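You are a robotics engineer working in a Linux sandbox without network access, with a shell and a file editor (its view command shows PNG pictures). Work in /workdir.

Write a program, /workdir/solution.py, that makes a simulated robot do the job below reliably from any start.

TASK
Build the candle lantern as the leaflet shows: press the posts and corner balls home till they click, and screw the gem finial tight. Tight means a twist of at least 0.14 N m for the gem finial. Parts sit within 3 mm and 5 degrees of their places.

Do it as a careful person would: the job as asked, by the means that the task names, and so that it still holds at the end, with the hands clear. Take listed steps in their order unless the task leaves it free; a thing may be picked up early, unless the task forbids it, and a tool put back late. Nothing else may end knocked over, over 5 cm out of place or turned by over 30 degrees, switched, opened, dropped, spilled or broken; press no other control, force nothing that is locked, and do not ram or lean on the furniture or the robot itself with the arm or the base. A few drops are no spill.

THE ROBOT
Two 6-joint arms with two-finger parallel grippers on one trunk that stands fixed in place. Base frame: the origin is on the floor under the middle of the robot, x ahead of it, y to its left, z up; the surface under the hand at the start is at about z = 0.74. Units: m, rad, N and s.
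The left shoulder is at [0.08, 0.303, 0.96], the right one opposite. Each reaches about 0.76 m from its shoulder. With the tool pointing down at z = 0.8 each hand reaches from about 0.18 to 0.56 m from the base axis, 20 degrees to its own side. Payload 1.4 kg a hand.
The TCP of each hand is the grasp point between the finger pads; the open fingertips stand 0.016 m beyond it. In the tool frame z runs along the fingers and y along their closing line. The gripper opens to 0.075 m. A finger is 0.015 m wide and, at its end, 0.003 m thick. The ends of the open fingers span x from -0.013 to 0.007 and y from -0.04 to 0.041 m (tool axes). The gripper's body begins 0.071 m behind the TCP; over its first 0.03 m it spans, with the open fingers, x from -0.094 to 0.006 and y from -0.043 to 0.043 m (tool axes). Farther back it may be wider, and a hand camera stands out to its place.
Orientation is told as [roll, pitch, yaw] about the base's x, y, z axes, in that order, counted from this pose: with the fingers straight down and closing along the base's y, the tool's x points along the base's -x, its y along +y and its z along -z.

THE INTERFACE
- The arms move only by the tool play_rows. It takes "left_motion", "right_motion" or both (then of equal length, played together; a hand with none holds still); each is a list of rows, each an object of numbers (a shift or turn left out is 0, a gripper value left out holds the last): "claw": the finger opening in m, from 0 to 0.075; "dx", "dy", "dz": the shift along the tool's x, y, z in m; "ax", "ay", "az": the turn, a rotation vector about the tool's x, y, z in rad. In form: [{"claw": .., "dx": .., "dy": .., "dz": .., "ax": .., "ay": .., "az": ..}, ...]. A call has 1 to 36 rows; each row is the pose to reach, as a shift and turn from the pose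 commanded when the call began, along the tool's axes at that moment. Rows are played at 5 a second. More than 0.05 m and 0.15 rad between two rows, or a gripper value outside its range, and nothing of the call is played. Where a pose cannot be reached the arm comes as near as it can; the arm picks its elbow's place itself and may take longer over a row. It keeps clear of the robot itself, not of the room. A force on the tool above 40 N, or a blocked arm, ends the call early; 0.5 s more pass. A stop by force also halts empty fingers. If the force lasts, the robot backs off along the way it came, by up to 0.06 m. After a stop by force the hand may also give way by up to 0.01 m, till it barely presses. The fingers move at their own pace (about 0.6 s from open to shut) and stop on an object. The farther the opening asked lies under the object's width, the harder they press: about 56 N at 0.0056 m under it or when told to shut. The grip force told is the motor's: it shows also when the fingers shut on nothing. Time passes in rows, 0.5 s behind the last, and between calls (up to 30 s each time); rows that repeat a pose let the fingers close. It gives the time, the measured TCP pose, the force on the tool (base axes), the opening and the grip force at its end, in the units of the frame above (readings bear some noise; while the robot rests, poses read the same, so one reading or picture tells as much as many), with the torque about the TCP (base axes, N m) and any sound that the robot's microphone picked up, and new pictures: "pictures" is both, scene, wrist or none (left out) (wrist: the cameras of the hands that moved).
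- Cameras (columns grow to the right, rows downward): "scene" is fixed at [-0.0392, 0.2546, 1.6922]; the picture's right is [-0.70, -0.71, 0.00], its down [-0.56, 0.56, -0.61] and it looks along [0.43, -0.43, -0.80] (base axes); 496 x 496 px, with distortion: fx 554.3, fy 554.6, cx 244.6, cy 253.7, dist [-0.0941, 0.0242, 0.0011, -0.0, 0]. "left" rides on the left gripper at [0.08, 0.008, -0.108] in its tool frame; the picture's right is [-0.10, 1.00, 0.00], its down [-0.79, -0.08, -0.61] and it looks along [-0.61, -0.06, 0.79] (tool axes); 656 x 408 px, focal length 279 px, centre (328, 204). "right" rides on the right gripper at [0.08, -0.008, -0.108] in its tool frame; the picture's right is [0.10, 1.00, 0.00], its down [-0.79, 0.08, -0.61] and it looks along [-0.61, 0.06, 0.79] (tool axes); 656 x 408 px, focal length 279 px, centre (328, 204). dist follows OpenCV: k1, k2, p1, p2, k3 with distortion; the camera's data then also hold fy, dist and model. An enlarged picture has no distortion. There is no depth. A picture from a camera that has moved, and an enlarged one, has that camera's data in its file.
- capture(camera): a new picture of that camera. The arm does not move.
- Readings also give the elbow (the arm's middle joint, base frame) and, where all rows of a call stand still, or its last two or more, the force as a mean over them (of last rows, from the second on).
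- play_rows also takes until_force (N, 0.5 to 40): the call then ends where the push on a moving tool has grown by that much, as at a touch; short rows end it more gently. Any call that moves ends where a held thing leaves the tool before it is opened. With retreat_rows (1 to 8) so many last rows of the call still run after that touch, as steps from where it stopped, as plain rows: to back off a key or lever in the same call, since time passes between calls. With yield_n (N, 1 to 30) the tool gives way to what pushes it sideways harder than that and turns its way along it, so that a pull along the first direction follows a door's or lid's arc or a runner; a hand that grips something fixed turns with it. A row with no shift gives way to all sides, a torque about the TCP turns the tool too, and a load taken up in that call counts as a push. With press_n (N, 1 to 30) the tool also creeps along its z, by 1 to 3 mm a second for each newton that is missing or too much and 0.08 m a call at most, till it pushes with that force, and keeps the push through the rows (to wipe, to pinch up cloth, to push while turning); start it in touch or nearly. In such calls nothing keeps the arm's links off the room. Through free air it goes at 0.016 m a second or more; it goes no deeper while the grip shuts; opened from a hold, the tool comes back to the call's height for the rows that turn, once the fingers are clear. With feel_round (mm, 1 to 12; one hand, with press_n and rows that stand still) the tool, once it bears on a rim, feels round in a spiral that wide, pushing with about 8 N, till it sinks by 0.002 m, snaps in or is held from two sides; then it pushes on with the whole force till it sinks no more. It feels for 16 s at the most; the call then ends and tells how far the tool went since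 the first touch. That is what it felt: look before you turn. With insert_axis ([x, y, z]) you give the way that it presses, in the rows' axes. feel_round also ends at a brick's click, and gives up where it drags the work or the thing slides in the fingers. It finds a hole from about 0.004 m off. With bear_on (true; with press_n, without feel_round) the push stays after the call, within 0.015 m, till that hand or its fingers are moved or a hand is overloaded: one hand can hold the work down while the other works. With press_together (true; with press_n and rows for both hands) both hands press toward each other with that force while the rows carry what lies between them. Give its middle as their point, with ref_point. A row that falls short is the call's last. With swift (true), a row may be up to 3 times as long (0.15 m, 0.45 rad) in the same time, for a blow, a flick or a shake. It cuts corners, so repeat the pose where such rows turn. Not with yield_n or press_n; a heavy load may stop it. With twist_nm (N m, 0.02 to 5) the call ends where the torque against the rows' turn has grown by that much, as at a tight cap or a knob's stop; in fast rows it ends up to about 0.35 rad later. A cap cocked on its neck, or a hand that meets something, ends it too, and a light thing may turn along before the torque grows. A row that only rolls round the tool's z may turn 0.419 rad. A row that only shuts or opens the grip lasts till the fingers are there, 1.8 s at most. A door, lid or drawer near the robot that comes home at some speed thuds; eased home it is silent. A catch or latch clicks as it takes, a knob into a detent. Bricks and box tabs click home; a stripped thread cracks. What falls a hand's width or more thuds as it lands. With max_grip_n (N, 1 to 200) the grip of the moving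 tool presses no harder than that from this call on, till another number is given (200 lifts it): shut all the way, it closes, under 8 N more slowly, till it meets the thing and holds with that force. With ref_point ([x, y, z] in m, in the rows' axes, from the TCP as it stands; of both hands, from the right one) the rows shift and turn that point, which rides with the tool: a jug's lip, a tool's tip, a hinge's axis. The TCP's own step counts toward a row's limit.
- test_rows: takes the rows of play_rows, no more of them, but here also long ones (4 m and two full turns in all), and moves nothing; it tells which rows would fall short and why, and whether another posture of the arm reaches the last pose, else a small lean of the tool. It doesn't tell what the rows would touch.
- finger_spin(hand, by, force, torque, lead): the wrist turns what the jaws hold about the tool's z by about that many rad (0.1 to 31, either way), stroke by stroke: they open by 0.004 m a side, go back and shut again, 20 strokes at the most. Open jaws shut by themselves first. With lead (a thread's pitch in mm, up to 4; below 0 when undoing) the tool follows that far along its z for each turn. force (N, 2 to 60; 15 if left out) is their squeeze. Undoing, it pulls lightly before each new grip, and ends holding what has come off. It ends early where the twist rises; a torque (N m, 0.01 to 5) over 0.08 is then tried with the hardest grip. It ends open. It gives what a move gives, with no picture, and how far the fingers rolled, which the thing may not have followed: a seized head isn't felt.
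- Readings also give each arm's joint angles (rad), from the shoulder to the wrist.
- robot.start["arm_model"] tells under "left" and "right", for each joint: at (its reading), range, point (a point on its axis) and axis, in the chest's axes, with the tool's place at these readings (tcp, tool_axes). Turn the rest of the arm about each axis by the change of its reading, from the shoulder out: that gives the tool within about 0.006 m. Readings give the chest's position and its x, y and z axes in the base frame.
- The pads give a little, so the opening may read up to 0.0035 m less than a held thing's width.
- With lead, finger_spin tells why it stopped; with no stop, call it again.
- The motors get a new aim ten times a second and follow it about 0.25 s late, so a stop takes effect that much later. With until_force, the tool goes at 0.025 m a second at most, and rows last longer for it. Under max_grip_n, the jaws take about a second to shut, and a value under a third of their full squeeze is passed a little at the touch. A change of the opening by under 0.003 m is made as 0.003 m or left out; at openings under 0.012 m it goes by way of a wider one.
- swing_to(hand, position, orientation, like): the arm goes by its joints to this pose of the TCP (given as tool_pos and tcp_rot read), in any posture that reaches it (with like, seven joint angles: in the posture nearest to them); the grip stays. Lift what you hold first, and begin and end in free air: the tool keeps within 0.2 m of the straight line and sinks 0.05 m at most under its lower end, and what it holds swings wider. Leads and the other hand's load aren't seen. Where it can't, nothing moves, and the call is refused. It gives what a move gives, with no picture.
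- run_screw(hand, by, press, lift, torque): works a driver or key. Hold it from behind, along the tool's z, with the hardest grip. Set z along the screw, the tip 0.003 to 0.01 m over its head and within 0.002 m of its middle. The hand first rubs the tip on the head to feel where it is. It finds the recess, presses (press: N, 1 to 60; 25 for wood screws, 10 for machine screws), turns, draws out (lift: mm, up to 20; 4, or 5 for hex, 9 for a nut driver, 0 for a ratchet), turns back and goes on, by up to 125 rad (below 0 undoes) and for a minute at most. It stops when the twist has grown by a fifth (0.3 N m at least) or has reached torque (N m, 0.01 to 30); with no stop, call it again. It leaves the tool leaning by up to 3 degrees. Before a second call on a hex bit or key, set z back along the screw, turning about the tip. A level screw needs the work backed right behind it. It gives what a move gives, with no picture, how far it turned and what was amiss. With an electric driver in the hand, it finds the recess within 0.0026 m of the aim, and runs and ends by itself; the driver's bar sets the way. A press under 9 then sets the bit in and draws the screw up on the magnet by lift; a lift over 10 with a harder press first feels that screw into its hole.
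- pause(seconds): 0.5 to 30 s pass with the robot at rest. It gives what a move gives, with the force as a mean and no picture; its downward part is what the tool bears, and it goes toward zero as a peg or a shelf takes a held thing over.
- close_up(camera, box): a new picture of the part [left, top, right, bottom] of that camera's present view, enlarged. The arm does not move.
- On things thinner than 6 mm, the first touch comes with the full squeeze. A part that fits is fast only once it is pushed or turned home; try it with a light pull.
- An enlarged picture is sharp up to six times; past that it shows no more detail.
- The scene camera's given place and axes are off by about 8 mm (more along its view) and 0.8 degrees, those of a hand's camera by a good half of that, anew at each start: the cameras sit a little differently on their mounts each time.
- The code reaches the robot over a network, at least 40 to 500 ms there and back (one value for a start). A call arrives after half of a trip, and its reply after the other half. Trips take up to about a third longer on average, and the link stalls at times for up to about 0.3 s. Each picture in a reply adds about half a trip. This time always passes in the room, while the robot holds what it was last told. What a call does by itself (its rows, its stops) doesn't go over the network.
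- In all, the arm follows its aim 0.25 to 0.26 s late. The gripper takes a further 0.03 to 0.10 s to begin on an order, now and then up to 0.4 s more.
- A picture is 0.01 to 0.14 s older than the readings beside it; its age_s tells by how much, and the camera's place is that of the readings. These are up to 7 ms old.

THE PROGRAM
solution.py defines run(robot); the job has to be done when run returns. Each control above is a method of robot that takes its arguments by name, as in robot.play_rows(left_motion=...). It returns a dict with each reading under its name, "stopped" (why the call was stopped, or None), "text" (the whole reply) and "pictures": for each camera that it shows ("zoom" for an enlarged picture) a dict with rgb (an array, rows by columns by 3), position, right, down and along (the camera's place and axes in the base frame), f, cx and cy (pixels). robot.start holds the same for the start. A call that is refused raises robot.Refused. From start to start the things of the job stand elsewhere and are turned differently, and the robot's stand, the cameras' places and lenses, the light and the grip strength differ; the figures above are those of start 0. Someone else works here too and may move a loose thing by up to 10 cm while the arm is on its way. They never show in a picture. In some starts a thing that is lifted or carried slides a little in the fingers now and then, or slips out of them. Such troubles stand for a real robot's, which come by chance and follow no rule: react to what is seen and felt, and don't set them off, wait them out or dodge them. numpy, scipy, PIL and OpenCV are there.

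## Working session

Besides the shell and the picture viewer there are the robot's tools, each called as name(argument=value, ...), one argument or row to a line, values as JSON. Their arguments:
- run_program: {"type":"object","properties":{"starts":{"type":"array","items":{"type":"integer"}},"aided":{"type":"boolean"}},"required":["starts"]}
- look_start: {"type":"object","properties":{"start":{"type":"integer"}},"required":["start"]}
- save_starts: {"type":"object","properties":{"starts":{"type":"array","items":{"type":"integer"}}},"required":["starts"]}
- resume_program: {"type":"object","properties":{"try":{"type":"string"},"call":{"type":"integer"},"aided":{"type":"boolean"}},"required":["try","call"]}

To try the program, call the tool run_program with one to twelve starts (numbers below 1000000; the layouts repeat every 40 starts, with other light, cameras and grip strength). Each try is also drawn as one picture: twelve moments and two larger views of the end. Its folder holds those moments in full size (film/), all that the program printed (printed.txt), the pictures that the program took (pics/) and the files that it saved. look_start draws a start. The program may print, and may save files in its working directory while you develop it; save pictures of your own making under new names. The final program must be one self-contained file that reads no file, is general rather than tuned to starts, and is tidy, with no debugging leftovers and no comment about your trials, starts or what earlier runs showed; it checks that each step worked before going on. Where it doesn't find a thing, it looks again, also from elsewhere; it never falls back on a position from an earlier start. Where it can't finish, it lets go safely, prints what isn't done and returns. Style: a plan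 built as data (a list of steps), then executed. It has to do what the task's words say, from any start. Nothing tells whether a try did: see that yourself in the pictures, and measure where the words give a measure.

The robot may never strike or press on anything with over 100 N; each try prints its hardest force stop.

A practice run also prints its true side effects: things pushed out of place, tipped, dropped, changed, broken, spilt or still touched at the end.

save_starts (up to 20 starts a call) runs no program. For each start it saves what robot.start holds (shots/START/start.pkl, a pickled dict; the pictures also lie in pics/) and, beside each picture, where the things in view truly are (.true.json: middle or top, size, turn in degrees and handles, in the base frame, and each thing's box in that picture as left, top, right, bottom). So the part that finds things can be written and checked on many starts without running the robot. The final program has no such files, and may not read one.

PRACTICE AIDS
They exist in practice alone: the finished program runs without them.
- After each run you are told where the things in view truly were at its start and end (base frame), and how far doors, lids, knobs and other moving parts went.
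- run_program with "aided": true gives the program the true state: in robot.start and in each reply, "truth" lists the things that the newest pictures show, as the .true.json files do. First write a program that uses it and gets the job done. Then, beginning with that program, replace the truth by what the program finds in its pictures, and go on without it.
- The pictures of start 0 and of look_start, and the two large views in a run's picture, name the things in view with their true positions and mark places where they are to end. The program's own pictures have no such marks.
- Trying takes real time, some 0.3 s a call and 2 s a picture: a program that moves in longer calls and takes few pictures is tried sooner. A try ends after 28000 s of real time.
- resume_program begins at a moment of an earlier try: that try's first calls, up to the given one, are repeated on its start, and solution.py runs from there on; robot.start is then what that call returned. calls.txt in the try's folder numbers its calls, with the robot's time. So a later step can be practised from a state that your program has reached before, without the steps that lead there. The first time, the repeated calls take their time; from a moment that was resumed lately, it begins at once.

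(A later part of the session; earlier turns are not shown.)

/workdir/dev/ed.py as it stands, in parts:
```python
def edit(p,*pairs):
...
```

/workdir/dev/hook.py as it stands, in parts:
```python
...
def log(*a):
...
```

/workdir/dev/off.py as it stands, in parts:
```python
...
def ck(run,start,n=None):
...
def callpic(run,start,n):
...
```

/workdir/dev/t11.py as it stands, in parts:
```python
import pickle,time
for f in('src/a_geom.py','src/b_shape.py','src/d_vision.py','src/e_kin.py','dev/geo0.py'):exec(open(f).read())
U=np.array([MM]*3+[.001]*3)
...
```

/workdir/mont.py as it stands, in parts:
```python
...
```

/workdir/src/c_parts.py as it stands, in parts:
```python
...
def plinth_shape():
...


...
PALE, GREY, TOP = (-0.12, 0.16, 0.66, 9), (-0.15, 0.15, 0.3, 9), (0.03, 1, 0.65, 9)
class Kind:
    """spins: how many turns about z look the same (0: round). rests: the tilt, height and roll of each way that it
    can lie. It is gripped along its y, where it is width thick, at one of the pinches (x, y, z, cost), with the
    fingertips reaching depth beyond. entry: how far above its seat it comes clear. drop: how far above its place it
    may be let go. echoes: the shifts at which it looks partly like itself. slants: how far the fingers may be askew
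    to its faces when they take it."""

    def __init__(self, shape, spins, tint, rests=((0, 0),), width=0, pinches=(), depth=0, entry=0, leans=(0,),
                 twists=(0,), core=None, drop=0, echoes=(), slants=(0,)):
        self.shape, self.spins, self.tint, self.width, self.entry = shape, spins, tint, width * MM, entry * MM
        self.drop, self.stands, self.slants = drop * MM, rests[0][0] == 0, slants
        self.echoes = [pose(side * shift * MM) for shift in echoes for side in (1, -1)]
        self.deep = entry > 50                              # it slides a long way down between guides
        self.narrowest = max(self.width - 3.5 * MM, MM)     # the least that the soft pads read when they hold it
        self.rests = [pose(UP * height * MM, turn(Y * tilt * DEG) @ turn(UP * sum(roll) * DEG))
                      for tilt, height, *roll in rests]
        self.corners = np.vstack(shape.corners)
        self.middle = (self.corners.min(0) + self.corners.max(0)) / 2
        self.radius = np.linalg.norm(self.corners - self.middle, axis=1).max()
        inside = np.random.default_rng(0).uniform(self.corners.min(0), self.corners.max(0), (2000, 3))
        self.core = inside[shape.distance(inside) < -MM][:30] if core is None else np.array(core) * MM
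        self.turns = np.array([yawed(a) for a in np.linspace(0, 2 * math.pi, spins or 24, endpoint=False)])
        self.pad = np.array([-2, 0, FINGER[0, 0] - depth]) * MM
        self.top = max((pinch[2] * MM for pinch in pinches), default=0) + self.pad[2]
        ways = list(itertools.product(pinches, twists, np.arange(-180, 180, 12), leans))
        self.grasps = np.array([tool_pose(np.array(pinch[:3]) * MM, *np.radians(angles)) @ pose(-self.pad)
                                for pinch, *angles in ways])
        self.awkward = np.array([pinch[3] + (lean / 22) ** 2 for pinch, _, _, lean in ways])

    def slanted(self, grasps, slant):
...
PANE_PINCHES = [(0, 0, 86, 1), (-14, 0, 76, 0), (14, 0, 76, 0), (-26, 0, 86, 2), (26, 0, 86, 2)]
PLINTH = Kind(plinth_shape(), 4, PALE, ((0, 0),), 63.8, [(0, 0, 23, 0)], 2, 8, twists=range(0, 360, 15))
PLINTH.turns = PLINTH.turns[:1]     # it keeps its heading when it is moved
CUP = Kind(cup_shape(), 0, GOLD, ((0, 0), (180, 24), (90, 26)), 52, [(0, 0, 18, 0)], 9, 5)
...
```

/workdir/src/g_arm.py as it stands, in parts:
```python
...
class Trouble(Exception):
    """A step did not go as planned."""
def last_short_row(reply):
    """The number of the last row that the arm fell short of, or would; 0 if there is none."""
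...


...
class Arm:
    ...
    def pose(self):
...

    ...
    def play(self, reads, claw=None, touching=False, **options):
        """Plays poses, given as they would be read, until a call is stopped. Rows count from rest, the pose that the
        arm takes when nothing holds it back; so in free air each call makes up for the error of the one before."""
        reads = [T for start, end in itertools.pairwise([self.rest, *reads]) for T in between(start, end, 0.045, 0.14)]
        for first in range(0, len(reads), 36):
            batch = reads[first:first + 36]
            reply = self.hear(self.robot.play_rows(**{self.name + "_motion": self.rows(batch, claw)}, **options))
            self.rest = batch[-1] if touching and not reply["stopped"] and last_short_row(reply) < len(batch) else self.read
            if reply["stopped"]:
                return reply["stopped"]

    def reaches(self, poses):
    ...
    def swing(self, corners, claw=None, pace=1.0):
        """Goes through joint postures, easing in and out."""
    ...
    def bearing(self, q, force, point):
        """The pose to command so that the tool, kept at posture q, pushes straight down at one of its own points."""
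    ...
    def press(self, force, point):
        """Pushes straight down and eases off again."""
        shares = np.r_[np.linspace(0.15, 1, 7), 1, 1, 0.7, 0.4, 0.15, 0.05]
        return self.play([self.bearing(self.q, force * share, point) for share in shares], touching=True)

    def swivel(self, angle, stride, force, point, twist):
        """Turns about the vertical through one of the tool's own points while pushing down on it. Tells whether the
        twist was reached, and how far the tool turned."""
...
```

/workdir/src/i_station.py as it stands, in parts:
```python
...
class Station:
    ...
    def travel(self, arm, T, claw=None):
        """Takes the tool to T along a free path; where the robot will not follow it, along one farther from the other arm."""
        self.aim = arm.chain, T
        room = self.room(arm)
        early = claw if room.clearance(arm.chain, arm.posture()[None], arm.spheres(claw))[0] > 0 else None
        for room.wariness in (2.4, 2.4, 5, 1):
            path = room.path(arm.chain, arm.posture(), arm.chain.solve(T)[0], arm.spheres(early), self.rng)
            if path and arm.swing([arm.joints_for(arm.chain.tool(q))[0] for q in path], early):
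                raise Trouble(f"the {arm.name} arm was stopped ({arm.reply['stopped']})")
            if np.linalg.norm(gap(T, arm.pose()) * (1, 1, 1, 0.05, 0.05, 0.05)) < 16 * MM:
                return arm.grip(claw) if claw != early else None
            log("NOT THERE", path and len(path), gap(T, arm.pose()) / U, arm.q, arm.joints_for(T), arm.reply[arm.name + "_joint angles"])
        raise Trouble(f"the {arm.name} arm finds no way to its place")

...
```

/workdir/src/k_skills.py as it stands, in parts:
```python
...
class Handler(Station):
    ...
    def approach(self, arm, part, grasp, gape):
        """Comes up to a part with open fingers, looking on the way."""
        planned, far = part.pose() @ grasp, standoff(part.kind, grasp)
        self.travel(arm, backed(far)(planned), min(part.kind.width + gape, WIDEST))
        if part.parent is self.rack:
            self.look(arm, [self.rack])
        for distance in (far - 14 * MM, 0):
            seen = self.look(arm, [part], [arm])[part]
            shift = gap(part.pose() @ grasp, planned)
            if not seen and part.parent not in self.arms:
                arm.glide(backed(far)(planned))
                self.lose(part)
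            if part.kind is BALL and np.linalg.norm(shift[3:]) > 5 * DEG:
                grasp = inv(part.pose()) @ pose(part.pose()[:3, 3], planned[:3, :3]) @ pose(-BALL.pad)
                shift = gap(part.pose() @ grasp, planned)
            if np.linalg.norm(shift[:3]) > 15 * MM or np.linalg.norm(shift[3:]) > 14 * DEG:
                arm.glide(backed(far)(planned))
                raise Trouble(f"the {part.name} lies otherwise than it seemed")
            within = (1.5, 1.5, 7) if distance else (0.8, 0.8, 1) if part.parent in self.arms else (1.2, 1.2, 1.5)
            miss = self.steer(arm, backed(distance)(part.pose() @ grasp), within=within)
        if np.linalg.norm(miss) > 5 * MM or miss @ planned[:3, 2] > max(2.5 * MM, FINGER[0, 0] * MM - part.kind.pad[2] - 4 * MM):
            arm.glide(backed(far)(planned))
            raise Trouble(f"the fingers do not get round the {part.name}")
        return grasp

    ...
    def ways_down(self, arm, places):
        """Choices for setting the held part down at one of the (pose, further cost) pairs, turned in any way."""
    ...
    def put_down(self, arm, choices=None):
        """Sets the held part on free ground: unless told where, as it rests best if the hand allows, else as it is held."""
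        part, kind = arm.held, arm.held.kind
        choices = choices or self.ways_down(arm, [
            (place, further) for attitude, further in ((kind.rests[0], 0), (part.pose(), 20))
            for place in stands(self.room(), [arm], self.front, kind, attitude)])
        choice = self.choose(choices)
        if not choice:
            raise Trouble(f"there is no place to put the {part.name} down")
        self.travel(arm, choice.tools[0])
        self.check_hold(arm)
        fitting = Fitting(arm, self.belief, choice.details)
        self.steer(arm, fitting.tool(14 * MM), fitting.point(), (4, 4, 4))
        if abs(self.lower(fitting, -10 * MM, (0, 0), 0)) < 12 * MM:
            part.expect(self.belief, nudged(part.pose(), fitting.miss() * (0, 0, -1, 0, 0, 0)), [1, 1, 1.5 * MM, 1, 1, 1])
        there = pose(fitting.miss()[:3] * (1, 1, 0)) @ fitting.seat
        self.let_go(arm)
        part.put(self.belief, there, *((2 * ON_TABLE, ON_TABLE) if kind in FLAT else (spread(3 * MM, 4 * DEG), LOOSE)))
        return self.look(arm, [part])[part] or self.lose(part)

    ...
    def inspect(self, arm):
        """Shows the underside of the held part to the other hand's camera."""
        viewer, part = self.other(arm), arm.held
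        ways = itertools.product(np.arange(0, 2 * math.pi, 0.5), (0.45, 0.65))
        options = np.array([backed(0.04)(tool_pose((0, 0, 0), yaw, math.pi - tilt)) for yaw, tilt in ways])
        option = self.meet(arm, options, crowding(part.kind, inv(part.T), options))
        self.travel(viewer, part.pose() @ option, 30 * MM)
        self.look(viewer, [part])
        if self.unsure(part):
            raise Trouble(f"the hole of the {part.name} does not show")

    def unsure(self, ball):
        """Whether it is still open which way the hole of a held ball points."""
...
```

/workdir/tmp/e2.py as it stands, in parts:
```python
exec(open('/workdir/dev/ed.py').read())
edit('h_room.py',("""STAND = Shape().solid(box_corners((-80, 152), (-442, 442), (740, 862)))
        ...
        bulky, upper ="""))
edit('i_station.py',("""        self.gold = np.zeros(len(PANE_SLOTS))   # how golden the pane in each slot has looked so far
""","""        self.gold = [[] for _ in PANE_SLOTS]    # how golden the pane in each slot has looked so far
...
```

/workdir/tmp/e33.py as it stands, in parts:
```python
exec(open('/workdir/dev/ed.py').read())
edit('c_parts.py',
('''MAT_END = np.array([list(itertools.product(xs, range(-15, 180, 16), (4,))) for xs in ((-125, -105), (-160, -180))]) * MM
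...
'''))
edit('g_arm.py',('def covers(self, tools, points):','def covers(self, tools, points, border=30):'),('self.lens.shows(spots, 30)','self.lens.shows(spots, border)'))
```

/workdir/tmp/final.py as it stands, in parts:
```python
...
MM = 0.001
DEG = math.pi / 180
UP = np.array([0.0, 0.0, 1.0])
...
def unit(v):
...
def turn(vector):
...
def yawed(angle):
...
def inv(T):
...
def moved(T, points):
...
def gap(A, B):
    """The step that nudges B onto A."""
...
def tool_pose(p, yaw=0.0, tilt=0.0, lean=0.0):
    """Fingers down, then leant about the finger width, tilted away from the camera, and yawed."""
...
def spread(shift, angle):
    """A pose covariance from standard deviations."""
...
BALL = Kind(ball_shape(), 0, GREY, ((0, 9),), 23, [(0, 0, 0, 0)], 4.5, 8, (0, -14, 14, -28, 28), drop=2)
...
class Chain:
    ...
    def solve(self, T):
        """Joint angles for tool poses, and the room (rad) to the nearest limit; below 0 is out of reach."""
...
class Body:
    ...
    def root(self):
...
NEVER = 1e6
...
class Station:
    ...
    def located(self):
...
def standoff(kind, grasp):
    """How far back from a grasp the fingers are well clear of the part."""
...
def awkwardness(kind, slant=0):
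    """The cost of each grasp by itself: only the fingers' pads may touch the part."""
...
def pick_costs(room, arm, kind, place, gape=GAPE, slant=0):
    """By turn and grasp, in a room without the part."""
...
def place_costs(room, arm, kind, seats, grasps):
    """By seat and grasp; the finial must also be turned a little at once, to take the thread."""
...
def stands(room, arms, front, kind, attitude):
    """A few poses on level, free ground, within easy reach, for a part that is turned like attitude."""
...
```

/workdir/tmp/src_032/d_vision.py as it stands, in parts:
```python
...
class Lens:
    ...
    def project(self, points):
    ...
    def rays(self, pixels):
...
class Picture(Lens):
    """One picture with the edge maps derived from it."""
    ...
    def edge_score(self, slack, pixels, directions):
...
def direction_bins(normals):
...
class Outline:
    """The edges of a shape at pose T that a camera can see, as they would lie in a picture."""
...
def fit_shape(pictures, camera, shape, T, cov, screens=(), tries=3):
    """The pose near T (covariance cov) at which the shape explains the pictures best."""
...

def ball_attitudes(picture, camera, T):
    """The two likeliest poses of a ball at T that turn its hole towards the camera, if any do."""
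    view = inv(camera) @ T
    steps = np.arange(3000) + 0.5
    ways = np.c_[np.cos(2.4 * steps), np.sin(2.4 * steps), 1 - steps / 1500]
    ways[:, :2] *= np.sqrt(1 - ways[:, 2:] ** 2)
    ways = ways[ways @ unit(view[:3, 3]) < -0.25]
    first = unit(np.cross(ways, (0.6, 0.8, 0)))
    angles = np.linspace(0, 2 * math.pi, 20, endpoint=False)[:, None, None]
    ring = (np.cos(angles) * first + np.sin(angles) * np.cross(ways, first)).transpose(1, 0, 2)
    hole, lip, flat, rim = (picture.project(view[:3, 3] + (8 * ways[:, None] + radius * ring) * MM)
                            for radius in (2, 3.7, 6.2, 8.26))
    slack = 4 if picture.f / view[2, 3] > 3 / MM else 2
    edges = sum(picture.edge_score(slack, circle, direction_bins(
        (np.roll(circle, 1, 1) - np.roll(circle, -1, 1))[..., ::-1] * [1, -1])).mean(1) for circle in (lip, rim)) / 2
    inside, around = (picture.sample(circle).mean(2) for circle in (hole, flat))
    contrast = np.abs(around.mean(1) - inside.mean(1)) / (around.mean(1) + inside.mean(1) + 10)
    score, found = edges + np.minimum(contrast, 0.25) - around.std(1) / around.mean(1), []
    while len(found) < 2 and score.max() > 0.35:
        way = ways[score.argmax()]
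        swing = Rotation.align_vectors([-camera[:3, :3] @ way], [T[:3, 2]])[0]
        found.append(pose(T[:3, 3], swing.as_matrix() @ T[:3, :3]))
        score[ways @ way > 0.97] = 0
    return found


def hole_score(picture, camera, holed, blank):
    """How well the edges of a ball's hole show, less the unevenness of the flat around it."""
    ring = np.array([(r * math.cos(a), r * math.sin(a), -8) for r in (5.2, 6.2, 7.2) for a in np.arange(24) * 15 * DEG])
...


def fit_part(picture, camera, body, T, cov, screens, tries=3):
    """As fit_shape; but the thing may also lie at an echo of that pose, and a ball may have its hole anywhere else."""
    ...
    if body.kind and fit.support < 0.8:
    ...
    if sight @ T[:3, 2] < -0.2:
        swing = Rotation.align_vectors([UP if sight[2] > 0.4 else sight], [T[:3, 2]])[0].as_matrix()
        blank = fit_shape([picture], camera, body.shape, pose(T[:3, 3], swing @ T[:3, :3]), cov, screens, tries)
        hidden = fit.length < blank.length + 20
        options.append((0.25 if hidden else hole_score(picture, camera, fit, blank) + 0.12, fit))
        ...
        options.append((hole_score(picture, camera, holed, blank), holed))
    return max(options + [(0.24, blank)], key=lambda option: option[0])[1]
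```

```bash
cd /workdir; cp -r src tmp/src_036; cat > tmp/e1.py <<'EOF'
exec(open('/workdir/dev/ed.py').read())
edit('g_arm.py',
("""            self.rest = batch[-1] if touching and not reply["stopped"] and last_short_row(reply) < len(batch) else self.read
            if reply["stopped"]:
                return reply["stopped"]
""","""            short = last_short_row(reply)
            aimed = [self.rest, *batch][max(short - 2, 0) if short else -1]
            self.rest = aimed if touching and not reply["stopped"] else self.read
            if short and touching: log("REST", gap(self.rest, self.read) / U)  #dev
            if reply["stopped"] or short:
                return reply["stopped"]
"""),
("""        \"\"\"Plays poses, given as they would be read, until a call is stopped. Rows count from rest, the pose that the
        arm takes when nothing holds it back; so in free air each call makes up for the error of the one before.\"\"\"""",
"""        \"\"\"Plays poses, given as they would be read, until a call is stopped or falls short. Rows count from rest, the pose
        that the arm takes when nothing holds it back; so in free air each call makes up for the error of the one before.\"\"\""""),
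("""        return self.play([self.bearing(self.q, force * share, point) for share in shares], touching=True)
""","""        self.play([self.bearing(self.q, force * share, point) for share in shares], touching=True)
        if last_short_row(self.reply):
            self.play([self.read], touching=True)
"""))
edit('i_station.py',
("""        self.aim = arm.chain, T
        room = self.room(arm)
""","""        self.aim = arm.chain, T
        if arm.chain.solve(T)[1] < -0.05:
            raise Trouble(f"the place is out of the {arm.name} arm's reach")
        room = self.room(arm)
"""))
edit('d_vision.py',
("""def hole_score(""","""def ball_profiles(picture, camera, T):
    \"\"\"Poses of a ball at T whose flat, seen edge-on, would explain a straight stretch in its outline.\"\"\"
    centre = moved(inv(camera), T[:3, 3])
    ways = np.array([turn(unit(centre) * k * 5 * DEG) @ unit(np.cross(centre, Y)) for k in range(72)])[:, None]
    offsets = np.linspace(-5, 5, 7)[:, None]
    line = centre + offsets * np.cross(unit(centre), ways) * MM
    arc = picture.project(line + np.sqrt(11.5 ** 2 - offsets ** 2) * ways * MM)
    rounded = picture.edge_score(2, arc, direction_bins(arc - picture.project(centre))).mean(1)
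    depths = np.arange(8, 10.1, 0.25)[:, None, None, None]
    straight = picture.edge_score(2, picture.project(line + depths * ways * MM), direction_bins(ways)).mean(2)
    depth, way = np.unravel_index((straight - rounded).argmax(), straight.shape)
    lean = math.asin(depths[depth].item() / 11.5) - math.asin(8 / 11.5)
    holes = [math.cos(lean) * ways[way, 0] + side * math.sin(lean) * unit(centre) for side in (1, -1)]
    STATE['prof'] = straight[depth, way], rounded[way]  #dev
    return [aimed(T, -camera[:3, :3] @ hole) for hole in holes if straight[depth, way] > rounded[way] + 0.2]


def hole_score("""),
("""        swing = Rotation.align_vectors([-camera[:3, :3] @ way], [T[:3, 2]])[0]
        found.append(pose(T[:3, 3], swing.as_matrix() @ T[:3, :3]))
""","""        found.append(aimed(T, -camera[:3, :3] @ way))
"""),
("""        swing = Rotation.align_vectors([UP if sight[2] > 0.4 else sight], [T[:3, 2]])[0].as_matrix()
        blank = fit_shape([picture], camera, body.shape, pose(T[:3, 3], swing @ T[:3, :3]), cov, screens, tries)
""","""        blank = fit_shape([picture], camera, body.shape, aimed(T, UP if sight[2] > 0.4 else sight), cov, screens, tries)
"""),
("""    return max(options + [(0.24, blank)], key=lambda option: option[0])[1]
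""","""    fit = max(options + [(0.24, blank)], key=lambda option: option[0])[1]
    if fit is not blank:
        return fit
    cuts = [fit_shape([picture], camera, body.shape, there, spread(0.4 * MM, 4 * DEG), screens, 1)
            for there in ball_profiles(picture, camera, blank.T)]
    STATE['cuts'] = blank, cuts  #dev
    return max([cut for cut in cuts if cut.support > blank.support + 0.08] or [blank], key=lambda entry: entry.evidence)
"""),
("""def ball_attitudes(""","""def aimed(T, way):
    \"\"\"T, swung the shortest way till its z lies along way.\"\"\"
    return pose(T[:3, 3], Rotation.align_vectors([way], [T[:3, 2]])[0].as_matrix() @ T[:3, :3])


def ball_attitudes("""))
EOF
python tmp/e1.py; grep -n "\.press(" src/*.py | cut -c1-140
cat > tmp/t1.py <<'EOF'
exec(open('/workdir/dev/off.py').read())
import re,sys
class B: kind=BALL; shape=BALL.shape
def trial(run,start,n,own):
    d=callpic(run,start,n);p=Picture(d);C=p.read_pose
    # ball is about in the middle of the picture
    best=None
    ray=p.rays(np.array([p.width/2,p.height/2]))
    for dist in (0.125,0.145,0.17,0.2,0.24):
        T=aimed(pose(moved(C,ray*dist)),-C[:3,:3]@ray)
        s=C[:3,:3]@ray;cov=spread(3*MM,0.1*DEG);cov[:3,:3]+=np.outer(s,s)*(0.05*dist)**2
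        f=fit_shape([p],C,BALL.shape,T,cov,(),2)
        if best is None or f.support>best.support:best=f
    scr=[]
    if own:
        mount=pose([0.08,0.008 if own=='l' else -0.008,-0.108])
    STATE.pop('cuts',None)
    f=fit_part(p,C,B,best.T,spread(0.5*MM,3*DEG),scr)
    return p,C,best,f
if __name__=='__main__':
    ims=[]
    for n in (1087,1090,1094,1101,1105,1107,1114,1121,1128,1135,1140,1151,1164,1165,1172,1173):
        p,C,b,f=trial(36,48,n,None)
        c=STATE.get('cuts')
        print(n,'%.2f -> %.2f'%(b.support,f.support),np.round(STATE.get('prof'),2),c and ['%.2f'%x.support for x in c[1]],'dot %.2f'%(unit(C[:3,3]-f.T[:3,3])@f.T[:3,2]))
        im=np.ascontiguousarray(p.rgb[:,:,::-1].astype(np.uint8))
        for u in Outline(p,C,BALL.shape,f.T).pixels:cv2.circle(im,tuple(np.int32(u)),1,(0,0,255),-1)
        ims.append(cv2.resize(im[:,120:540],None,fx=.6,fy=.6))
    cv2.imwrite('/workdir/tmp/a.png',np.vstack([np.hstack(ims[i:i+4]) for i in range(0,16,4)]))
EOF
python tmp/t1.py
```

```text
src/k_skills.py:132:            arm.press(push, fitting.point())
src/k_skills.py:358:                arm.press(force, fitting.point())
src/k_skills.py:442:                arm.press(force, FINGERTIP)
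1087 0.26 -> 0.27 [ 0.24 -0.  ] ['0.32', '0.29'] dot 1.00
1090 0.67 -> 0.82 [0.62 0.03] ['0.82', '0.82'] dot 0.04
1094 0.61 -> 0.78 [0.72 0.01] ['0.78', '0.77'] dot 0.00
1101 0.55 -> 0.71 [0.71 0.09] ['0.71', '0.71'] dot 0.00
1105 0.56 -> 0.69 [0.7  0.08] ['0.69', '0.69'] dot -0.00
1107 0.63 -> 0.63 [0.53 0.01] ['0.65', '0.65'] dot 1.00
1114 0.50 -> 0.65 [ 0.62 -0.02] ['0.65', '0.65'] dot 0.01
1121 0.53 -> 0.65 [0.59 0.06] ['0.60', '0.65'] dot -0.01
1128 0.55 -> 0.70 [0.67 0.06] ['0.70', '0.47'] dot 0.09
1135 0.58 -> 0.58 [0.48 0.09] ['0.63', '0.37'] dot 1.00
1140 0.53 -> 0.70 [0.74 0.14] ['0.70', '0.70'] dot 0.01
1151 0.70 -> 0.70 [ 0.03 -0.01] [] dot 1.00
1164 0.42 -> 0.63 [ 0.72 -0.01] ['0.63', '0.63'] dot 0.02
1165 0.69 -> 0.68 [0.25 0.4 ] [] dot 1.00
1172 0.65 -> 0.66 [0.25 0.4 ] None dot -0.87
1173 0.59 -> 0.58 [0.41 0.3 ] [] dot 1.00
```

View /workdir/tmp/a.png

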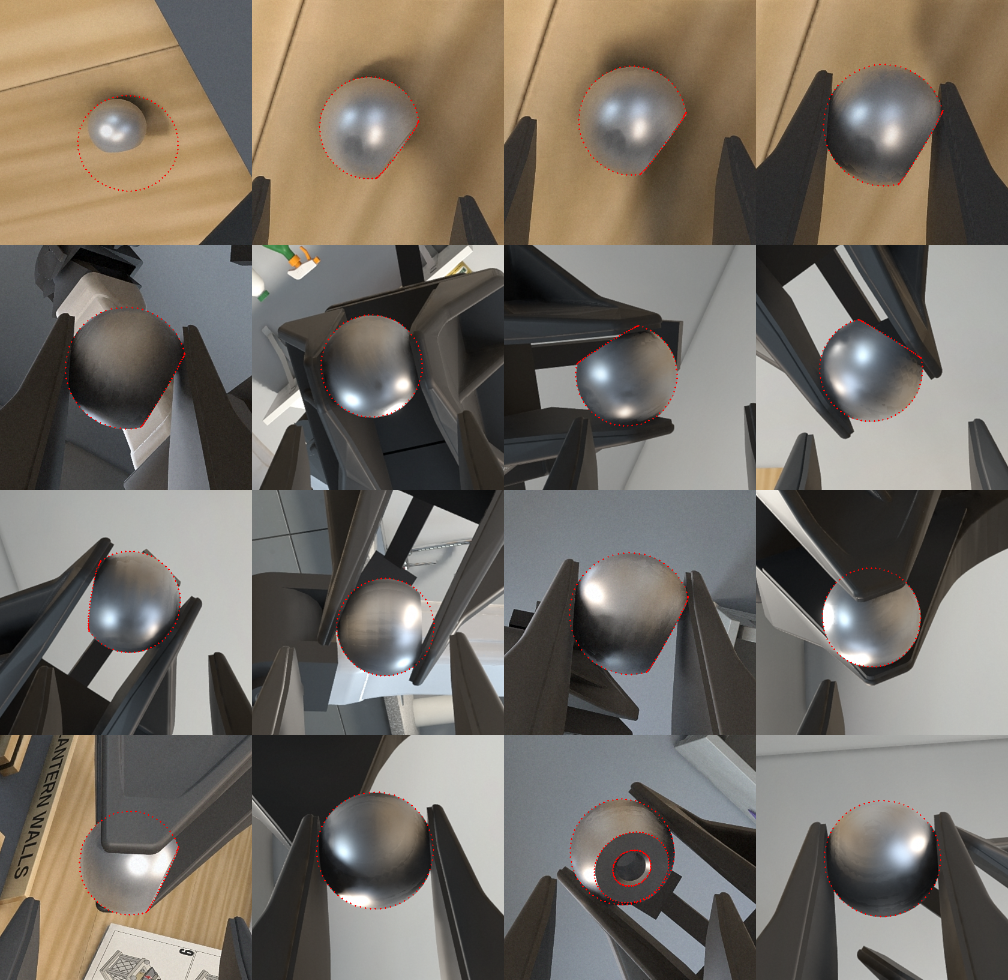

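```bash
cd /workdir; cat > tmp/t2.py <<'EOF'
import sys
src=open('/workdir/tmp/t1.py').read().split("if __name__")[0];exec(src)
ims=[];tot=0
for start in map(int,sys.argv[2:]):
    ns=[int(m[1]) for m in re.finditer(r'^\[(\d+) .*measure \w ball \d True .* z4.5',open('/workdir/runs/036_start%d/log.txt'%start).read(),re.M)]
    for n in ns:
        p,C,b,f=trial(36,start,n,None)
        c=STATE.get('cuts')
        if b.support<0.45 or not c:continue
        tot+=1
        if f is not c[0]:
            print(start,n,'%.2f -> %.2f'%(c[0].support,f.support),np.round(STATE.get('prof'),2),'dot %.2f'%(unit(C[:3,3]-f.T[:3,3])@f.T[:3,2]))
            im=np.ascontiguousarray(p.rgb[:,:,::-1].astype(np.uint8))
            for u in Outline(p,C,BALL.shape,f.T).pixels:cv2.circle(im,tuple(np.int32(u)),1,(0,0,255),-1)
            cv2.putText(im,'%d %d'%(start,n),(130,400),0,.8,(0,255,0),2)
            cv2.imwrite('/workdir/tmp/cut_%d_%d.png'%(start,n),cv2.resize(im[:,120:540],None,fx=.6,fy=.6))
print(tot)
EOF
rm -f tmp/cut_*; (python tmp/t2.py a 43 47 51 53 > tmp/o1.txt & python tmp/t2.py a 56 57 68 48 > tmp/o2.txt; wait); cat tmp/o1.txt; grep -v "^48 1[01][089012345]" tmp/o2.txt; rm -f tmp/cut_48_1[01]*; python mont.py tmp/a.png 6 1 tmp/cut_*
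```

```text
47 977 0.50 -> 0.58 [0.48 0.07] dot 0.28
206
57 752 0.60 -> 0.68 [0.41 0.18] dot 0.38
240
```

View /workdir/tmp/a.png

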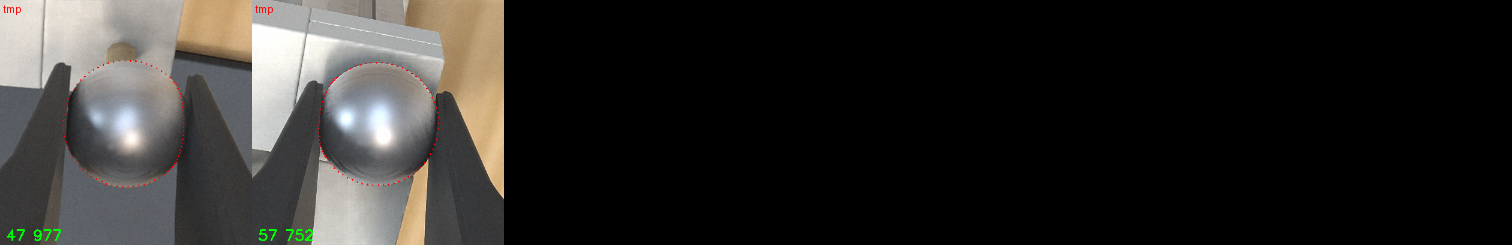

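```bash
cd /workdir; cat > tmp/e2.py <<'EOF'
exec(open('/workdir/dev/ed.py').read())
edit('d_vision.py',
("""    STATE['prof'] = straight[depth, way], rounded[way]  #dev
""",""),
("straight[depth, way] > rounded[way] + 0.2]","straight[depth, way] > rounded[way] + 0.42]"),
("""    STATE['cuts'] = blank, cuts  #dev
""","""    if cuts: log("CUTS", blank.support, [cut.support for cut in cuts])  #dev
"""),
("cut.support > blank.support + 0.08]","cut.support > blank.support + 0.11]"))
edit('k_skills.py',
("""            if part.kind is BALL and np.linalg.norm(shift[3:]) > 5 * DEG:
""","""            if part.kind is BALL and np.linalg.norm(shift[3:]) > 5 * DEG and abs(axis @ part.pose()[:3, 2]) > 0.7:
"""),
("""        planned, far = part.pose() @ grasp, standoff(part.kind, grasp)
""","""        planned, far, axis = part.pose() @ grasp, standoff(part.kind, grasp), part.pose()[:3, 2]
"""),
("""        \"\"\"Sets the held part on free ground: unless told where, as it rests best if the hand allows, else as it is held.\"\"\"
        part, kind = arm.held, arm.held.kind
        choices = choices or self.ways_down(arm, [
            (place, further) for attitude, further in ((kind.rests[0], 0), (part.pose(), 20))
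            for place in stands(self.room(), [arm], self.front, kind, attitude)])
""","""        \"\"\"Sets the held part on free ground: unless told where, as it rests best if the hand allows, else as nearly so
        as the hand can come from above.\"\"\"
        part, kind, room = arm.held, arm.held.kind, self.room()
        attitudes = [kind.rests[0], *(tool_pose((0, 0, 0), 0, tilt) @ part.T for tilt in (-0.7, 0, 0.7))]
        choices = choices or self.ways_down(arm, [(place, 15 * (2 - T[2, :3] @ attitudes[0][2, :3]) * (T is not attitudes[0]))
                                                  for T in attitudes for place in stands(room, [arm], self.front, kind, T)])
"""),
("""        if self.unsure(part):
            raise Trouble(f"the hole""","""        if self.unsure(part):
            if len(self.shunned) % 3 == 2:
                self.put_down(arm)
            raise Trouble(f"the hole"""))
edit('c_parts.py',
("""        ways = list(itertools.product(pinches, twists, np.arange(-180, 180, 12), leans))
        self.grasps = np.array([tool_pose(np.array(pinch[:3]) * MM, *np.radians(angles)) @ pose(-self.pad)
                                for pinch, *angles in ways])
        self.awkward = np.array([pinch[3] + (lean / 22) ** 2 for pinch, _, _, lean in ways])
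""","""        ways = [(pinch, twist, tilt, lean) for pinch in pinches for twist in twists
                for tilt in pinch[4:] or range(-180, 180, 12) for lean in leans]
        self.grasps = np.array([yawed(twist * DEG) @ tool_pose(np.array(pinch[:3]) * MM, 0, tilt * DEG, lean * DEG) @ pose(-self.pad)
                                for pinch, twist, tilt, lean in ways])
        self.awkward = np.array([pinch[3] + (lean / 22) ** 2 for pinch, _, _, lean in ways])
"""))
EOF
python tmp/e2.py; cat > tmp/t3.py <<'EOF'
exec(open('/workdir/dev/off.py').read())
for tilt in (-48,-36,-24,-12,0,12,24,36,48):
  for x,z in ((0,23),(6,25.5),(-6,25.5),(5,26.7),(-5,26.7),(3.6,27.6),(-3.6,27.6)):
    K=Kind(plinth_shape(), 4, PALE, ((0, 0),), 63.8, [(x,0,z,0,tilt)], 2, 8)
    g=K.grasps[0]
    tips=moved(g,np.array([(5.6,0,16),(-6.5,0,16)])*MM)/MM
    if awkwardness(K)[0]<NEVER: print(tilt,x,z,np.round(tips[:,[0,2]],1).tolist(),'z axis',g[:3,2].round(2))
EOF
python tmp/t3.py
```

```text
-36 6 25.5 [[-1.3, 28.3], [8.5, 21.2]] z axis [-0.59  0.   -0.81]
-36 -6 25.5 [[-13.3, 28.3], [-3.5, 21.2]] z axis [-0.59  0.   -0.81]
-36 5 26.7 [[-2.3, 29.5], [7.5, 22.4]] z axis [-0.59  0.   -0.81]
-36 -5 26.7 [[-12.3, 29.5], [-2.5, 22.4]] z axis [-0.59  0.   -0.81]
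-36 3.6 27.6 [[-3.7, 30.4], [6.1, 23.3]] z axis [-0.59  0.   -0.81]
-36 -3.6 27.6 [[-10.9, 30.4], [-1.1, 23.3]] z axis [-0.59  0.   -0.81]
-24 6 25.5 [[-1.8, 26.8], [9.3, 21.8]] z axis [-0.41  0.   -0.91]
-24 -6 25.5 [[-13.8, 26.8], [-2.7, 21.8]] z axis [-0.41  0.   -0.91]
-24 5 26.7 [[-2.8, 28.0], [8.3, 23.0]] z axis [-0.41  0.   -0.91]
-24 -5 26.7 [[-12.8, 28.0], [-1.7, 23.0]] z axis [-0.41  0.   -0.91]
-24 3.6 27.6 [[-4.2, 28.9], [6.9, 23.9]] z axis [-0.41  0.   -0.91]
-24 -3.6 27.6 [[-11.4, 28.9], [-0.3, 23.9]] z axis [-0.41  0.   -0.91]
-12 6 25.5 [[-1.8, 25.1], [10.0, 22.6]] z axis [-0.21  0.   -0.98]
-12 -6 25.5 [[-13.8, 25.1], [-2.0, 22.6]] z axis [-0.21  0.   -0.98]
-12 5 26.7 [[-2.8, 26.3], [9.0, 23.8]] z axis [-0.21  0.   -0.98]
-12 -5 26.7 [[-12.8, 26.3], [-1.0, 23.8]] z axis [-0.21  0.   -0.98]
-12 3.6 27.6 [[-4.2, 27.2], [7.6, 24.7]] z axis [-0.21  0.   -0.98]
-12 -3.6 27.6 [[-11.4, 27.2], [0.4, 24.7]] z axis [-0.21  0.   -0.98]
0 0 23 [[-7.6, 21.0], [4.5, 21.0]] z axis [ 0.  0. -1.]
0 6 25.5 [[-1.6, 23.5], [10.5, 23.5]] z axis [ 0.  0. -1.]
0 -6 25.5 [[-13.6, 23.5], [-1.5, 23.5]] z axis [ 0.  0. -1.]
0 5 26.7 [[-2.6, 24.7], [9.5, 24.7]] z axis [ 0.  0. -1.]
0 -5 26.7 [[-12.6, 24.7], [-0.5, 24.7]] z axis [ 0.  0. -1.]
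0 3.6 27.6 [[-4.0, 25.6], [8.1, 25.6]] z axis [ 0.  0. -1.]
0 -3.6 27.6 [[-11.2, 25.6], [0.9, 25.6]] z axis [ 0.  0. -1.]
12 6 25.5 [[-1.0, 22.0], [10.8, 24.5]] z axis [ 0.21  0.   -0.98]
12 -6 25.5 [[-13.0, 22.0], [-1.2, 24.5]] z axis [ 0.21  0.   -0.98]
12 5 26.7 [[-2.0, 23.2], [9.8, 25.7]] z axis [ 0.21  0.   -0.98]
12 -5 26.7 [[-12.0, 23.2], [-0.2, 25.7]] z axis [ 0.21  0.   -0.98]
12 3.6 27.6 [[-3.4, 24.1], [8.4, 26.6]] z axis [ 0.21  0.   -0.98]
12 -3.6 27.6 [[-10.6, 24.1], [1.2, 26.6]] z axis [ 0.21  0.   -0.98]
24 5 26.7 [[-1.1, 21.8], [9.9, 26.7]] z axis [ 0.41  0.   -0.91]
24 -5 26.7 [[-11.1, 21.8], [-0.1, 26.7]] z axis [ 0.41  0.   -0.91]
24 3.6 27.6 [[-2.5, 22.7], [8.5, 27.6]] z axis [ 0.41  0.   -0.91]
24 -3.6 27.6 [[-9.7, 22.7], [1.3, 27.6]] z axis [ 0.41  0.   -0.91]
36 3.6 27.6 [[-1.4, 21.5], [8.4, 28.6]] z axis [ 0.59  0.   -0.81]
36 -3.6 27.6 [[-8.6, 21.5], [1.2, 28.6]] z axis [ 0.59  0.   -0.81]
```

```bash
cd /workdir; cat > tmp/e3.py <<'EOF'
exec(open('/workdir/dev/ed.py').read())
edit('c_parts.py',
("""PLINTH = Kind(plinth_shape(), 4, PALE, ((0, 0),), 63.8, [(0, 0, 23, 0)], 2, 8, twists=range(0, 360, 15))
""","""RING_PINCHES = [(0, 0, 23, 0, 0), (3, 0, 24.8, 2, 12), (3.6, 0, 26.4, 4, 24), (4, 0, 27.6, 6, 36), (3.4, 0, 28.6, 8, 48)]
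PLINTH = Kind(plinth_shape(), 4, PALE, ((0, 0),), 63.8, RING_PINCHES, 2, 8, twists=range(0, 360, 15))
"""),
("""It is gripped along its y, where it is width thick, at one of the pinches (x, y, z, cost), with the
    fingertips reaching depth beyond. entry: how far above its seat it comes clear. drop: how far above its place it
    may be let go. echoes: the shifts at which it looks partly like itself. slants: how far the fingers may be askew
    to its faces when they take it.""","""It is gripped along its y, where it is width thick, at one of the pinches (x, y, z, cost, and the hand's
    tilt unless that is free), with the fingertips reaching depth beyond. entry: how far above its seat it comes clear.
    drop: how far above its place it may be let go. echoes: the shifts at which it looks partly like itself. slants:
    how far the fingers may be askew to its faces when they take it."""))
EOF
python tmp/e3.py; ls runs/036_start52/ck*; W=140 dev/lg.sh 36 52 40 200 ' m [lr] \| pl ' | grep -v " m [lr] \| pl [lr] " | tail -40; cat > tmp/t4.py <<'EOF'
exec(open('/workdir/dev/off.py').read())
print((awkwardness(PLINTH)<NEVER).reshape(5,-1).sum(1))
import glob
n=int(sorted(glob.glob('/workdir/runs/036_start52/ck*'))[-1][-8:-4])
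S=ck(36,52,n)
print(S.plinth.pose()[:3,3])
for x,y in ((0.602,0.0),(0.602,0.05),(0.62,0.0),(0.65,0.0),(0.68,0.0),(0.62,-0.1),(0.62,0.1)):
    T=S.plinth.pose().copy();T[:2,3]=x,y
    room=S.room(without=[S.plinth])
    print(x,y,[np.round(np.minimum(pick_costs(room,arm,PLINTH,T).reshape(5,-1).min(1),99),1) for arm in S.arms])
T[:2,3]=0.38,0
print([np.round(np.minimum(place_costs(room,arm,PLINTH,T[None],PLINTH.grasps).reshape(5,-1).min(1),99),1) for arm in S.arms])
print(S.rack.T[:3,3])
EOF
python tmp/t4.py
```

```text
runs/036_start52/ck0004.pkl
runs/036_start52/ck0075.pkl
41 examine finial sup 0.77 seen 1.00 col 0.73 [ 0.32 -0.56 0.75] tilt 127/124
41 FRONT 294.3381165341621 196.00000000000006
45 FRONT 294.3381165341621 195.3686208719284
50 examine ball 4 sup 0.88 seen 0.94 col 1.00 [ 0.48 -0.55 0.75] tilt 4/0
50 FRONT 294.3381165341621 194.7366401783912
75 CHECKPOINT plinth within reach
75 WORK PLACE [-0.13 -0.05 -0.21] cost 22.0, staying 104.5
77 FETCH plinth right cost 0.6 tilt 0 [-0. -2. 37.] slant 0
81 TROUBLE plinth within reach : the plinth is not where it should be
86 examine plinth sup 0.72 seen 0.72 col 0.73 [ 0.6 -0.18 0.75] tilt 0/0
86 FRONT 294.3381165341621 195.01097766016568
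86 WORK PLACE [-0.22 -0.01 -0.21] cost 24.2, staying 125.0
86 TROUBLE plinth within reach : the plinth is where no hand can take it
90 FRONT 294.3381165341621 195.16846834109757
90 WORK PLACE [-0.22 -0.01 -0.21] cost 24.2, staying 125.0
90 TROUBLE plinth within reach : the plinth is where no hand can take it
94 FRONT 293.36251802827354 196.00000000000006
94 WORK PLACE [-0.22 -0.01 -0.21] cost 24.2, staying 125.0
94 TROUBLE plinth within reach : the plinth is where no hand can take it
94 rack room [498.1 79.4 757.6] yaw -2 tilt 0
94 frame room [ 551.4 -381.2 757.2] yaw -1 tilt 0
94 roof room [ 574.9 -629.3 765. ] yaw -25 tilt 0
94 cup room [ 421.4 -305.4 757.3] yaw -0 tilt 0
94 candle room [ 370.9 -417. 778.2] yaw 0 tilt 1
94 finial room [ 324.3 -556.2 749.1] yaw 164 tilt 127
94 ball 1 room [ 432.3 -419.3 753.9] yaw -0 tilt 10
94 ball 2 room [ 450.2 -485.5 754.2] yaw -1 tilt 8
94 ball 3 room [ 431.4 -539.3 754.3] yaw -1 tilt 5
94 ball 4 room [ 480.4 -551.3 753.5] yaw -0 tilt 3
94 tray room [ 502.6 -432.7 756. ] yaw -1 tilt 0
94 post 1 rack [387.5 3. 808.6] yaw -2 tilt 0
94 post 2 rack [455.4 1.1 808.6] yaw -2 tilt 0
94 post 3 rack [523.4 -0.9 808.5] yaw -2 tilt 0
94 post 4 rack [591.4 -2.8 808.5] yaw -2 tilt 0
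94 mirror rack [390.9 122.9 797.2] yaw 88 tilt 0
94 pane 1 rack [458.8 121. 797.1] yaw 88 tilt 0
94 pane 2 rack [526.8 119.1 797.1] yaw 88 tilt 0
94 pane 3 rack [594.8 117.1 797. ] yaw 88 tilt 0
[24 24 24 24 24]
[ 0.51 -0.15  0.74]
0.602 0.0 [array([99., 99., 99., 99., 99.]), array([99., 99., 99., 99., 99.])]
0.602 0.05 [array([99., 99., 99., 99., 99.]), array([99., 99., 99., 99., 99.])]
0.62 0.0 [array([99., 99., 99., 99., 99.]), array([99., 99., 99., 99., 99.])]
0.65 0.0 [array([99., 99., 99., 99., 99.]), array([99., 99., 99., 99., 99.])]
0.68 0.0 [array([99., 99., 99., 99., 99.]), array([99., 99., 99., 99., 99.])]
0.62 -0.1 [array([99. , 99. , 99. ,  7.5, 10. ]), array([99., 99., 99., 99., 99.])]
0.62 0.1 [array([99., 99., 99., 99., 99.]), array([99., 99., 99., 99., 99.])]
[array([99., 99., 99., 99., 99.]), array([99., 99., 99., 99., 99.])]
[ 0.49 -0.    0.74]
```

```bash
cd /workdir; cat > tmp/t4.py <<'EOF'
exec(open('/workdir/dev/off.py').read())
S=ck(36,52,75)
print(S.plinth.pose()[:3,3])
for x,y in ((0.602,-0.18),(0.62,-0.18),(0.64,-0.18),(0.66,-0.18),(0.6,-0.1),(0.58,0),(0.6,0),(0.62,0)):
    T=S.plinth.pose().copy();T[:2,3]=x,y
    room=S.room(without=[S.plinth]+[b for b in S.located() if b.root() is S.rack and y>-0.15])
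    print(x,y,[np.round(np.minimum(pick_costs(room,arm,PLINTH,T).reshape(5,-1).min(1),99),1) for arm in S.arms])
for p in ((0.38,-0.19),(0.34,-0.1),(0.4,0),(0.45,-0.1)):
  T[:2,3]=p
  print(p,[np.round(np.minimum(place_costs(room,arm,PLINTH,T[None],PLINTH.grasps).reshape(5,-1).min(1),99),1) for arm in S.arms])
EOF
python tmp/t4.py; grep -h "examine plinth" runs/03[0246]_start*/log.txt | sed -E 's/.*col [0-9.]+ //' | sort | awk '{print $2,$3}' | uniq | tr '\n' ';'
```

```text
[ 0.51 -0.15  0.74]
0.602 -0.18 [array([99. , 99. ,  5.1,  7.2,  9.9]), array([99., 99., 99., 99., 99.])]
0.62 -0.18 [array([99. , 99. ,  6.4,  7.3,  9.9]), array([99., 99., 99., 99., 99.])]
0.64 -0.18 [array([99. , 99. , 99. ,  8.1, 10.3]), array([99., 99., 99., 99., 99.])]
0.66 -0.18 [array([99., 99., 99., 99., 99.]), array([99., 99., 99., 99., 99.])]
0.6 -0.1 [array([99. , 99. ,  6.4,  7.2,  9.9]), array([99. , 99. , 99. , 99. , 11.1])]
0.58 0 [array([99. , 99. , 99. ,  7.4,  9.9]), array([99. , 99. , 99. ,  7.4,  9.9])]
0.6 0 [array([99. , 99. , 99. ,  7.8, 10. ]), array([99. , 99. , 99. ,  7.9, 10. ])]
0.62 0 [array([99. , 99. , 99. , 99. , 10.1]), array([99. , 99. , 99. , 99. , 10.2])]
(0.38, -0.19) [array([0.2, 0.3, 0.6, 1.2, 2. ]), array([99. , 99. , 99. ,  1.3,  1.9])]
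(0.34, -0.1) [array([0.2, 0.3, 0.6, 1.2, 2. ]), array([0.4, 0.5, 0.7, 1.2, 1.9])]
(0.4, 0) [array([0.3, 0.4, 0.6, 1.2, 1.9]), array([0.3, 0.4, 0.6, 1.2, 1.9])]
(0.45, -0.1) [array([0.3, 0.3, 0.6, 1.1, 1.9]), array([99. , 99. ,  1. ,  1.2,  1.9])]
0.27 -0.22;0.29 -0.13;0.32 -0.12;0.34 -0.09;0.35 -0.11;0.35 -0.14;0.36 -0.11;0.37 -0.1;0.37 -0.23;0.38 -0.17;0.39 -0.05;0.39 -0.15;0.41 -0.38;0.42 -0.1;0.42 -0.14;0.43 -0.13;0.43 -0.16;0.43 -0.17;0.44 -0.46;0.44 -0.59;0.45 -0.08;0.45 -0.1;0.46 -0.32;0.47 -0.17;0.47 -0.19;0.47 -0.21;0.48 -0.18;0.48 -0.2;0.48 -0.21;0.48 -0.24;0.49 -0.04;0.49 -0.15;0.49 -0.16;0.49 -0.21;0.5 -0.05;0.5 -0.15;0.51 -0.12;0.51 -0.19;0.53 -0.09;0.53 -0.2;0.53 -0.34;0.54 -0.3;0.55 -0.31;0.57 -0.04;0.57 -0.18;0.6 -0.18;0.65 -0.04;0.65 -0.7;0.06 0.75];0.04 0.75];0.16 0.75];0.2 0.7;0.04 0.73];0.04 0.74];0.28 0.76];0.06 0.73];
```

```bash
cd /workdir; python dev/final.py tmp/clean.py; awk 'length>130{print FILENAME":"FNR": "length}' tmp/clean.py | wc -l; grep -n '.\{131,\}' src/*.py | grep -v "log(" | cut -c1-220; cat src/f_belief.py
```

```text
unused def attach
unused local calibrate step
unused local search attempt
unused local bring_near step
2522 lines; longest 144 ; over 130: 11
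11
src/c_parts.py:45:    s.lathe([(9, 100, 0), (3.9, 100, 1), (3.9, 105, 0), (2.2, 106.7, 1), (0, 106.7, 0)]).block([(3.9, 100), (3.9, 105), (2.2, 107)])
src/c_parts.py:114:        s.line(at(-6.5, 0, 16), at(-30.3, 0.7, -12), -side * Y, Z - X).line(at(-6.5, 0, 16), at(FINGER_FRONT, 0, 16), -side * Y, Z)
src/c_parts.py:160:        self.grasps = np.array([yawed(twist * DEG) @ tool_pose(np.array(pinch[:3]) * MM, 0, tilt * DEG, lean * DEG) @ pose(-self.pad)
src/h_room.py:85:        own = np.minimum(np.linalg.norm(aside, axis=-1) - 42 * MM, np.linalg.norm(points[:, bulky] - chain.base, axis=-1) - 60 * MM)
src/h_room.py:135:            above = [raised(T, h) for h in (0.02, 0.04, 0.07, 0.1, 0.14, 0.18, 0.23)] + [backed(d)(T) for d in (0.015, 0.04, 0.08)]
src/i_station.py:256:                    and fit.colour > (0.4 if kind is TRAY else 0.65) and (kind is not FULL_RACK or self.ends_match(camera, wide, fit.T) > 0.1)):
src/j_grasps.py:158:    tools[:, :3, :3] = Rotation.from_euler("xyz", rng.uniform((-0.9, -1.7, -3.2), (0.9, 1.7, 3.2), (count, 3))).as_matrix() @ FINGERS_DOWN
src/k_skills.py:225:            own = values = {arm: np.min([own[arm]] + [place_costs(room, arm, kind, place @ kind.turns, kind.grasps).min(0) + further
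src/k_skills.py:245:                    for k, g in zip(*np.unravel_index(np.argsort(costs, axis=None)[:min(150, (costs < most).sum())], costs.shape)):
src/k_skills.py:248:                        choices.append(Choice(costs[k, g], arm, [backed(standoff(kind, grasp))(tool), tool], (part, grasp, gape, slant)))
src/k_skills.py:509:        costs = np.where((ground[..., 4].max(1) > TABLE + MM) | (overhang > 0), NEVER, 5 + 25 * np.linalg.norm(moves * (1, 1, 0.1), axis=1))


# ---------------------------------------------------------------------------
# What is known: one Gaussian over the arms' errors and the poses of all bodies
# ---------------------------------------------------------------------------

def carry(A, B):
    """Maps a step of pose A to the step of a pose B that is fixed to it."""
    M = np.eye(6)
    M[:3, 3:] = -cross_matrix(B[:3, 3] - A[:3, 3])
    return M


def both(T):
    """Turns a step from the axes of T into the outer axes."""
    return np.kron(np.eye(2), T[:3, :3])


class Belief:
    """Also serves as the room's frame, the parent of all that stands by itself."""

    def __init__(self):
        self.cov, self.owners = np.zeros((0, 0)), []

    def pose(self):
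        return np.eye(4)

    def jacobian(self):
        return np.zeros((6, len(self.cov)))

    def add(self, owner, cov):
        self.owners.append(owner)
        self.cov = block_diag(self.cov, cov)
        return slice(len(self.cov) - len(cov), len(self.cov))

    def restate(self, slot, rows, noise):
        """Makes a slot's errors a linear function of the present ones, plus noise."""
        mixed = rows @ self.cov
        self.cov[slot], self.cov[:, slot] = mixed, mixed.T
        self.cov[slot, slot] = mixed @ rows.T + noise

    def update(self, H, info, pull):
        shared = self.cov @ H.T
        gain = shared @ np.linalg.inv(np.eye(len(H)) + info @ H @ shared)
        self.cov = self.cov - gain @ info @ shared.T
        self.cov = (self.cov + self.cov.T) / 2
        step = gain @ pull
        for owner in self.owners:
            owner.absorb(step[owner.slot])

    def relation(self, body, frame):
        """The Jacobian and covariance of a body's pose as seen from another frame (room axes)."""
        H = body.jacobian() - carry(frame.pose(), body.pose()) @ frame.jacobian()
        return H, H @ self.cov @ H.T


class Body:
    """A rigid thing at pose T in its parent: the room, a hand or another body."""

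    def __init__(self, belief, kind=None, name=""):
        self.belief, self.kind, self.name = belief, kind, name
        self.parent, self.T, self.play = None, np.eye(4), None
        self.slot = belief.add(self, np.zeros((6, 6)))

    @property
    def shape(self):
        return self.kind.shape

    def pose(self):
        return self.parent.pose() @ self.T

    def line(self):
        """The body and all those that it rests in."""
        return [self] + (self.parent.line() if isinstance(self.parent, Body) else [])

    def root(self):
        return self.line()[-1]

    def jacobian(self):
        outer = self.parent.pose()
        J = carry(outer, outer @ self.T) @ self.parent.jacobian()
        J[:, self.slot] += both(outer)
        return J

    def absorb(self, step):
        self.T = nudged(self.T, step)

    def put(self, parent, T, cov, play=None):
        """Starts afresh at T in the parent; play is how far it may shift there unnoticed."""
        self.parent, self.T, self.play = parent, T, cov if play is None else play
        self.belief.restate(self.slot, self.belief.jacobian(), cov)

    def attach(self, parent):
        """Changes the parent and keeps all that is known."""
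        rows = both(parent.pose()).T @ self.belief.relation(self, parent)[0]
        self.parent, self.T = parent, inv(parent.pose()) @ self.pose()
        self.belief.restate(self.slot, rows, 0)

    def loosen(self, cov):
        self.belief.cov[self.slot, self.slot] += cov

    def expect(self, frame, T, deviations):
        """Takes it as measured that the body is at T in a frame, within deviations along T's own axes."""
        there = frame.pose() @ T
        info = both(there) @ np.diag(np.asarray(deviations, float) ** -2) @ both(there).T
        self.belief.update(self.belief.relation(self, frame)[0], info, info @ gap(there, self.pose()))
```

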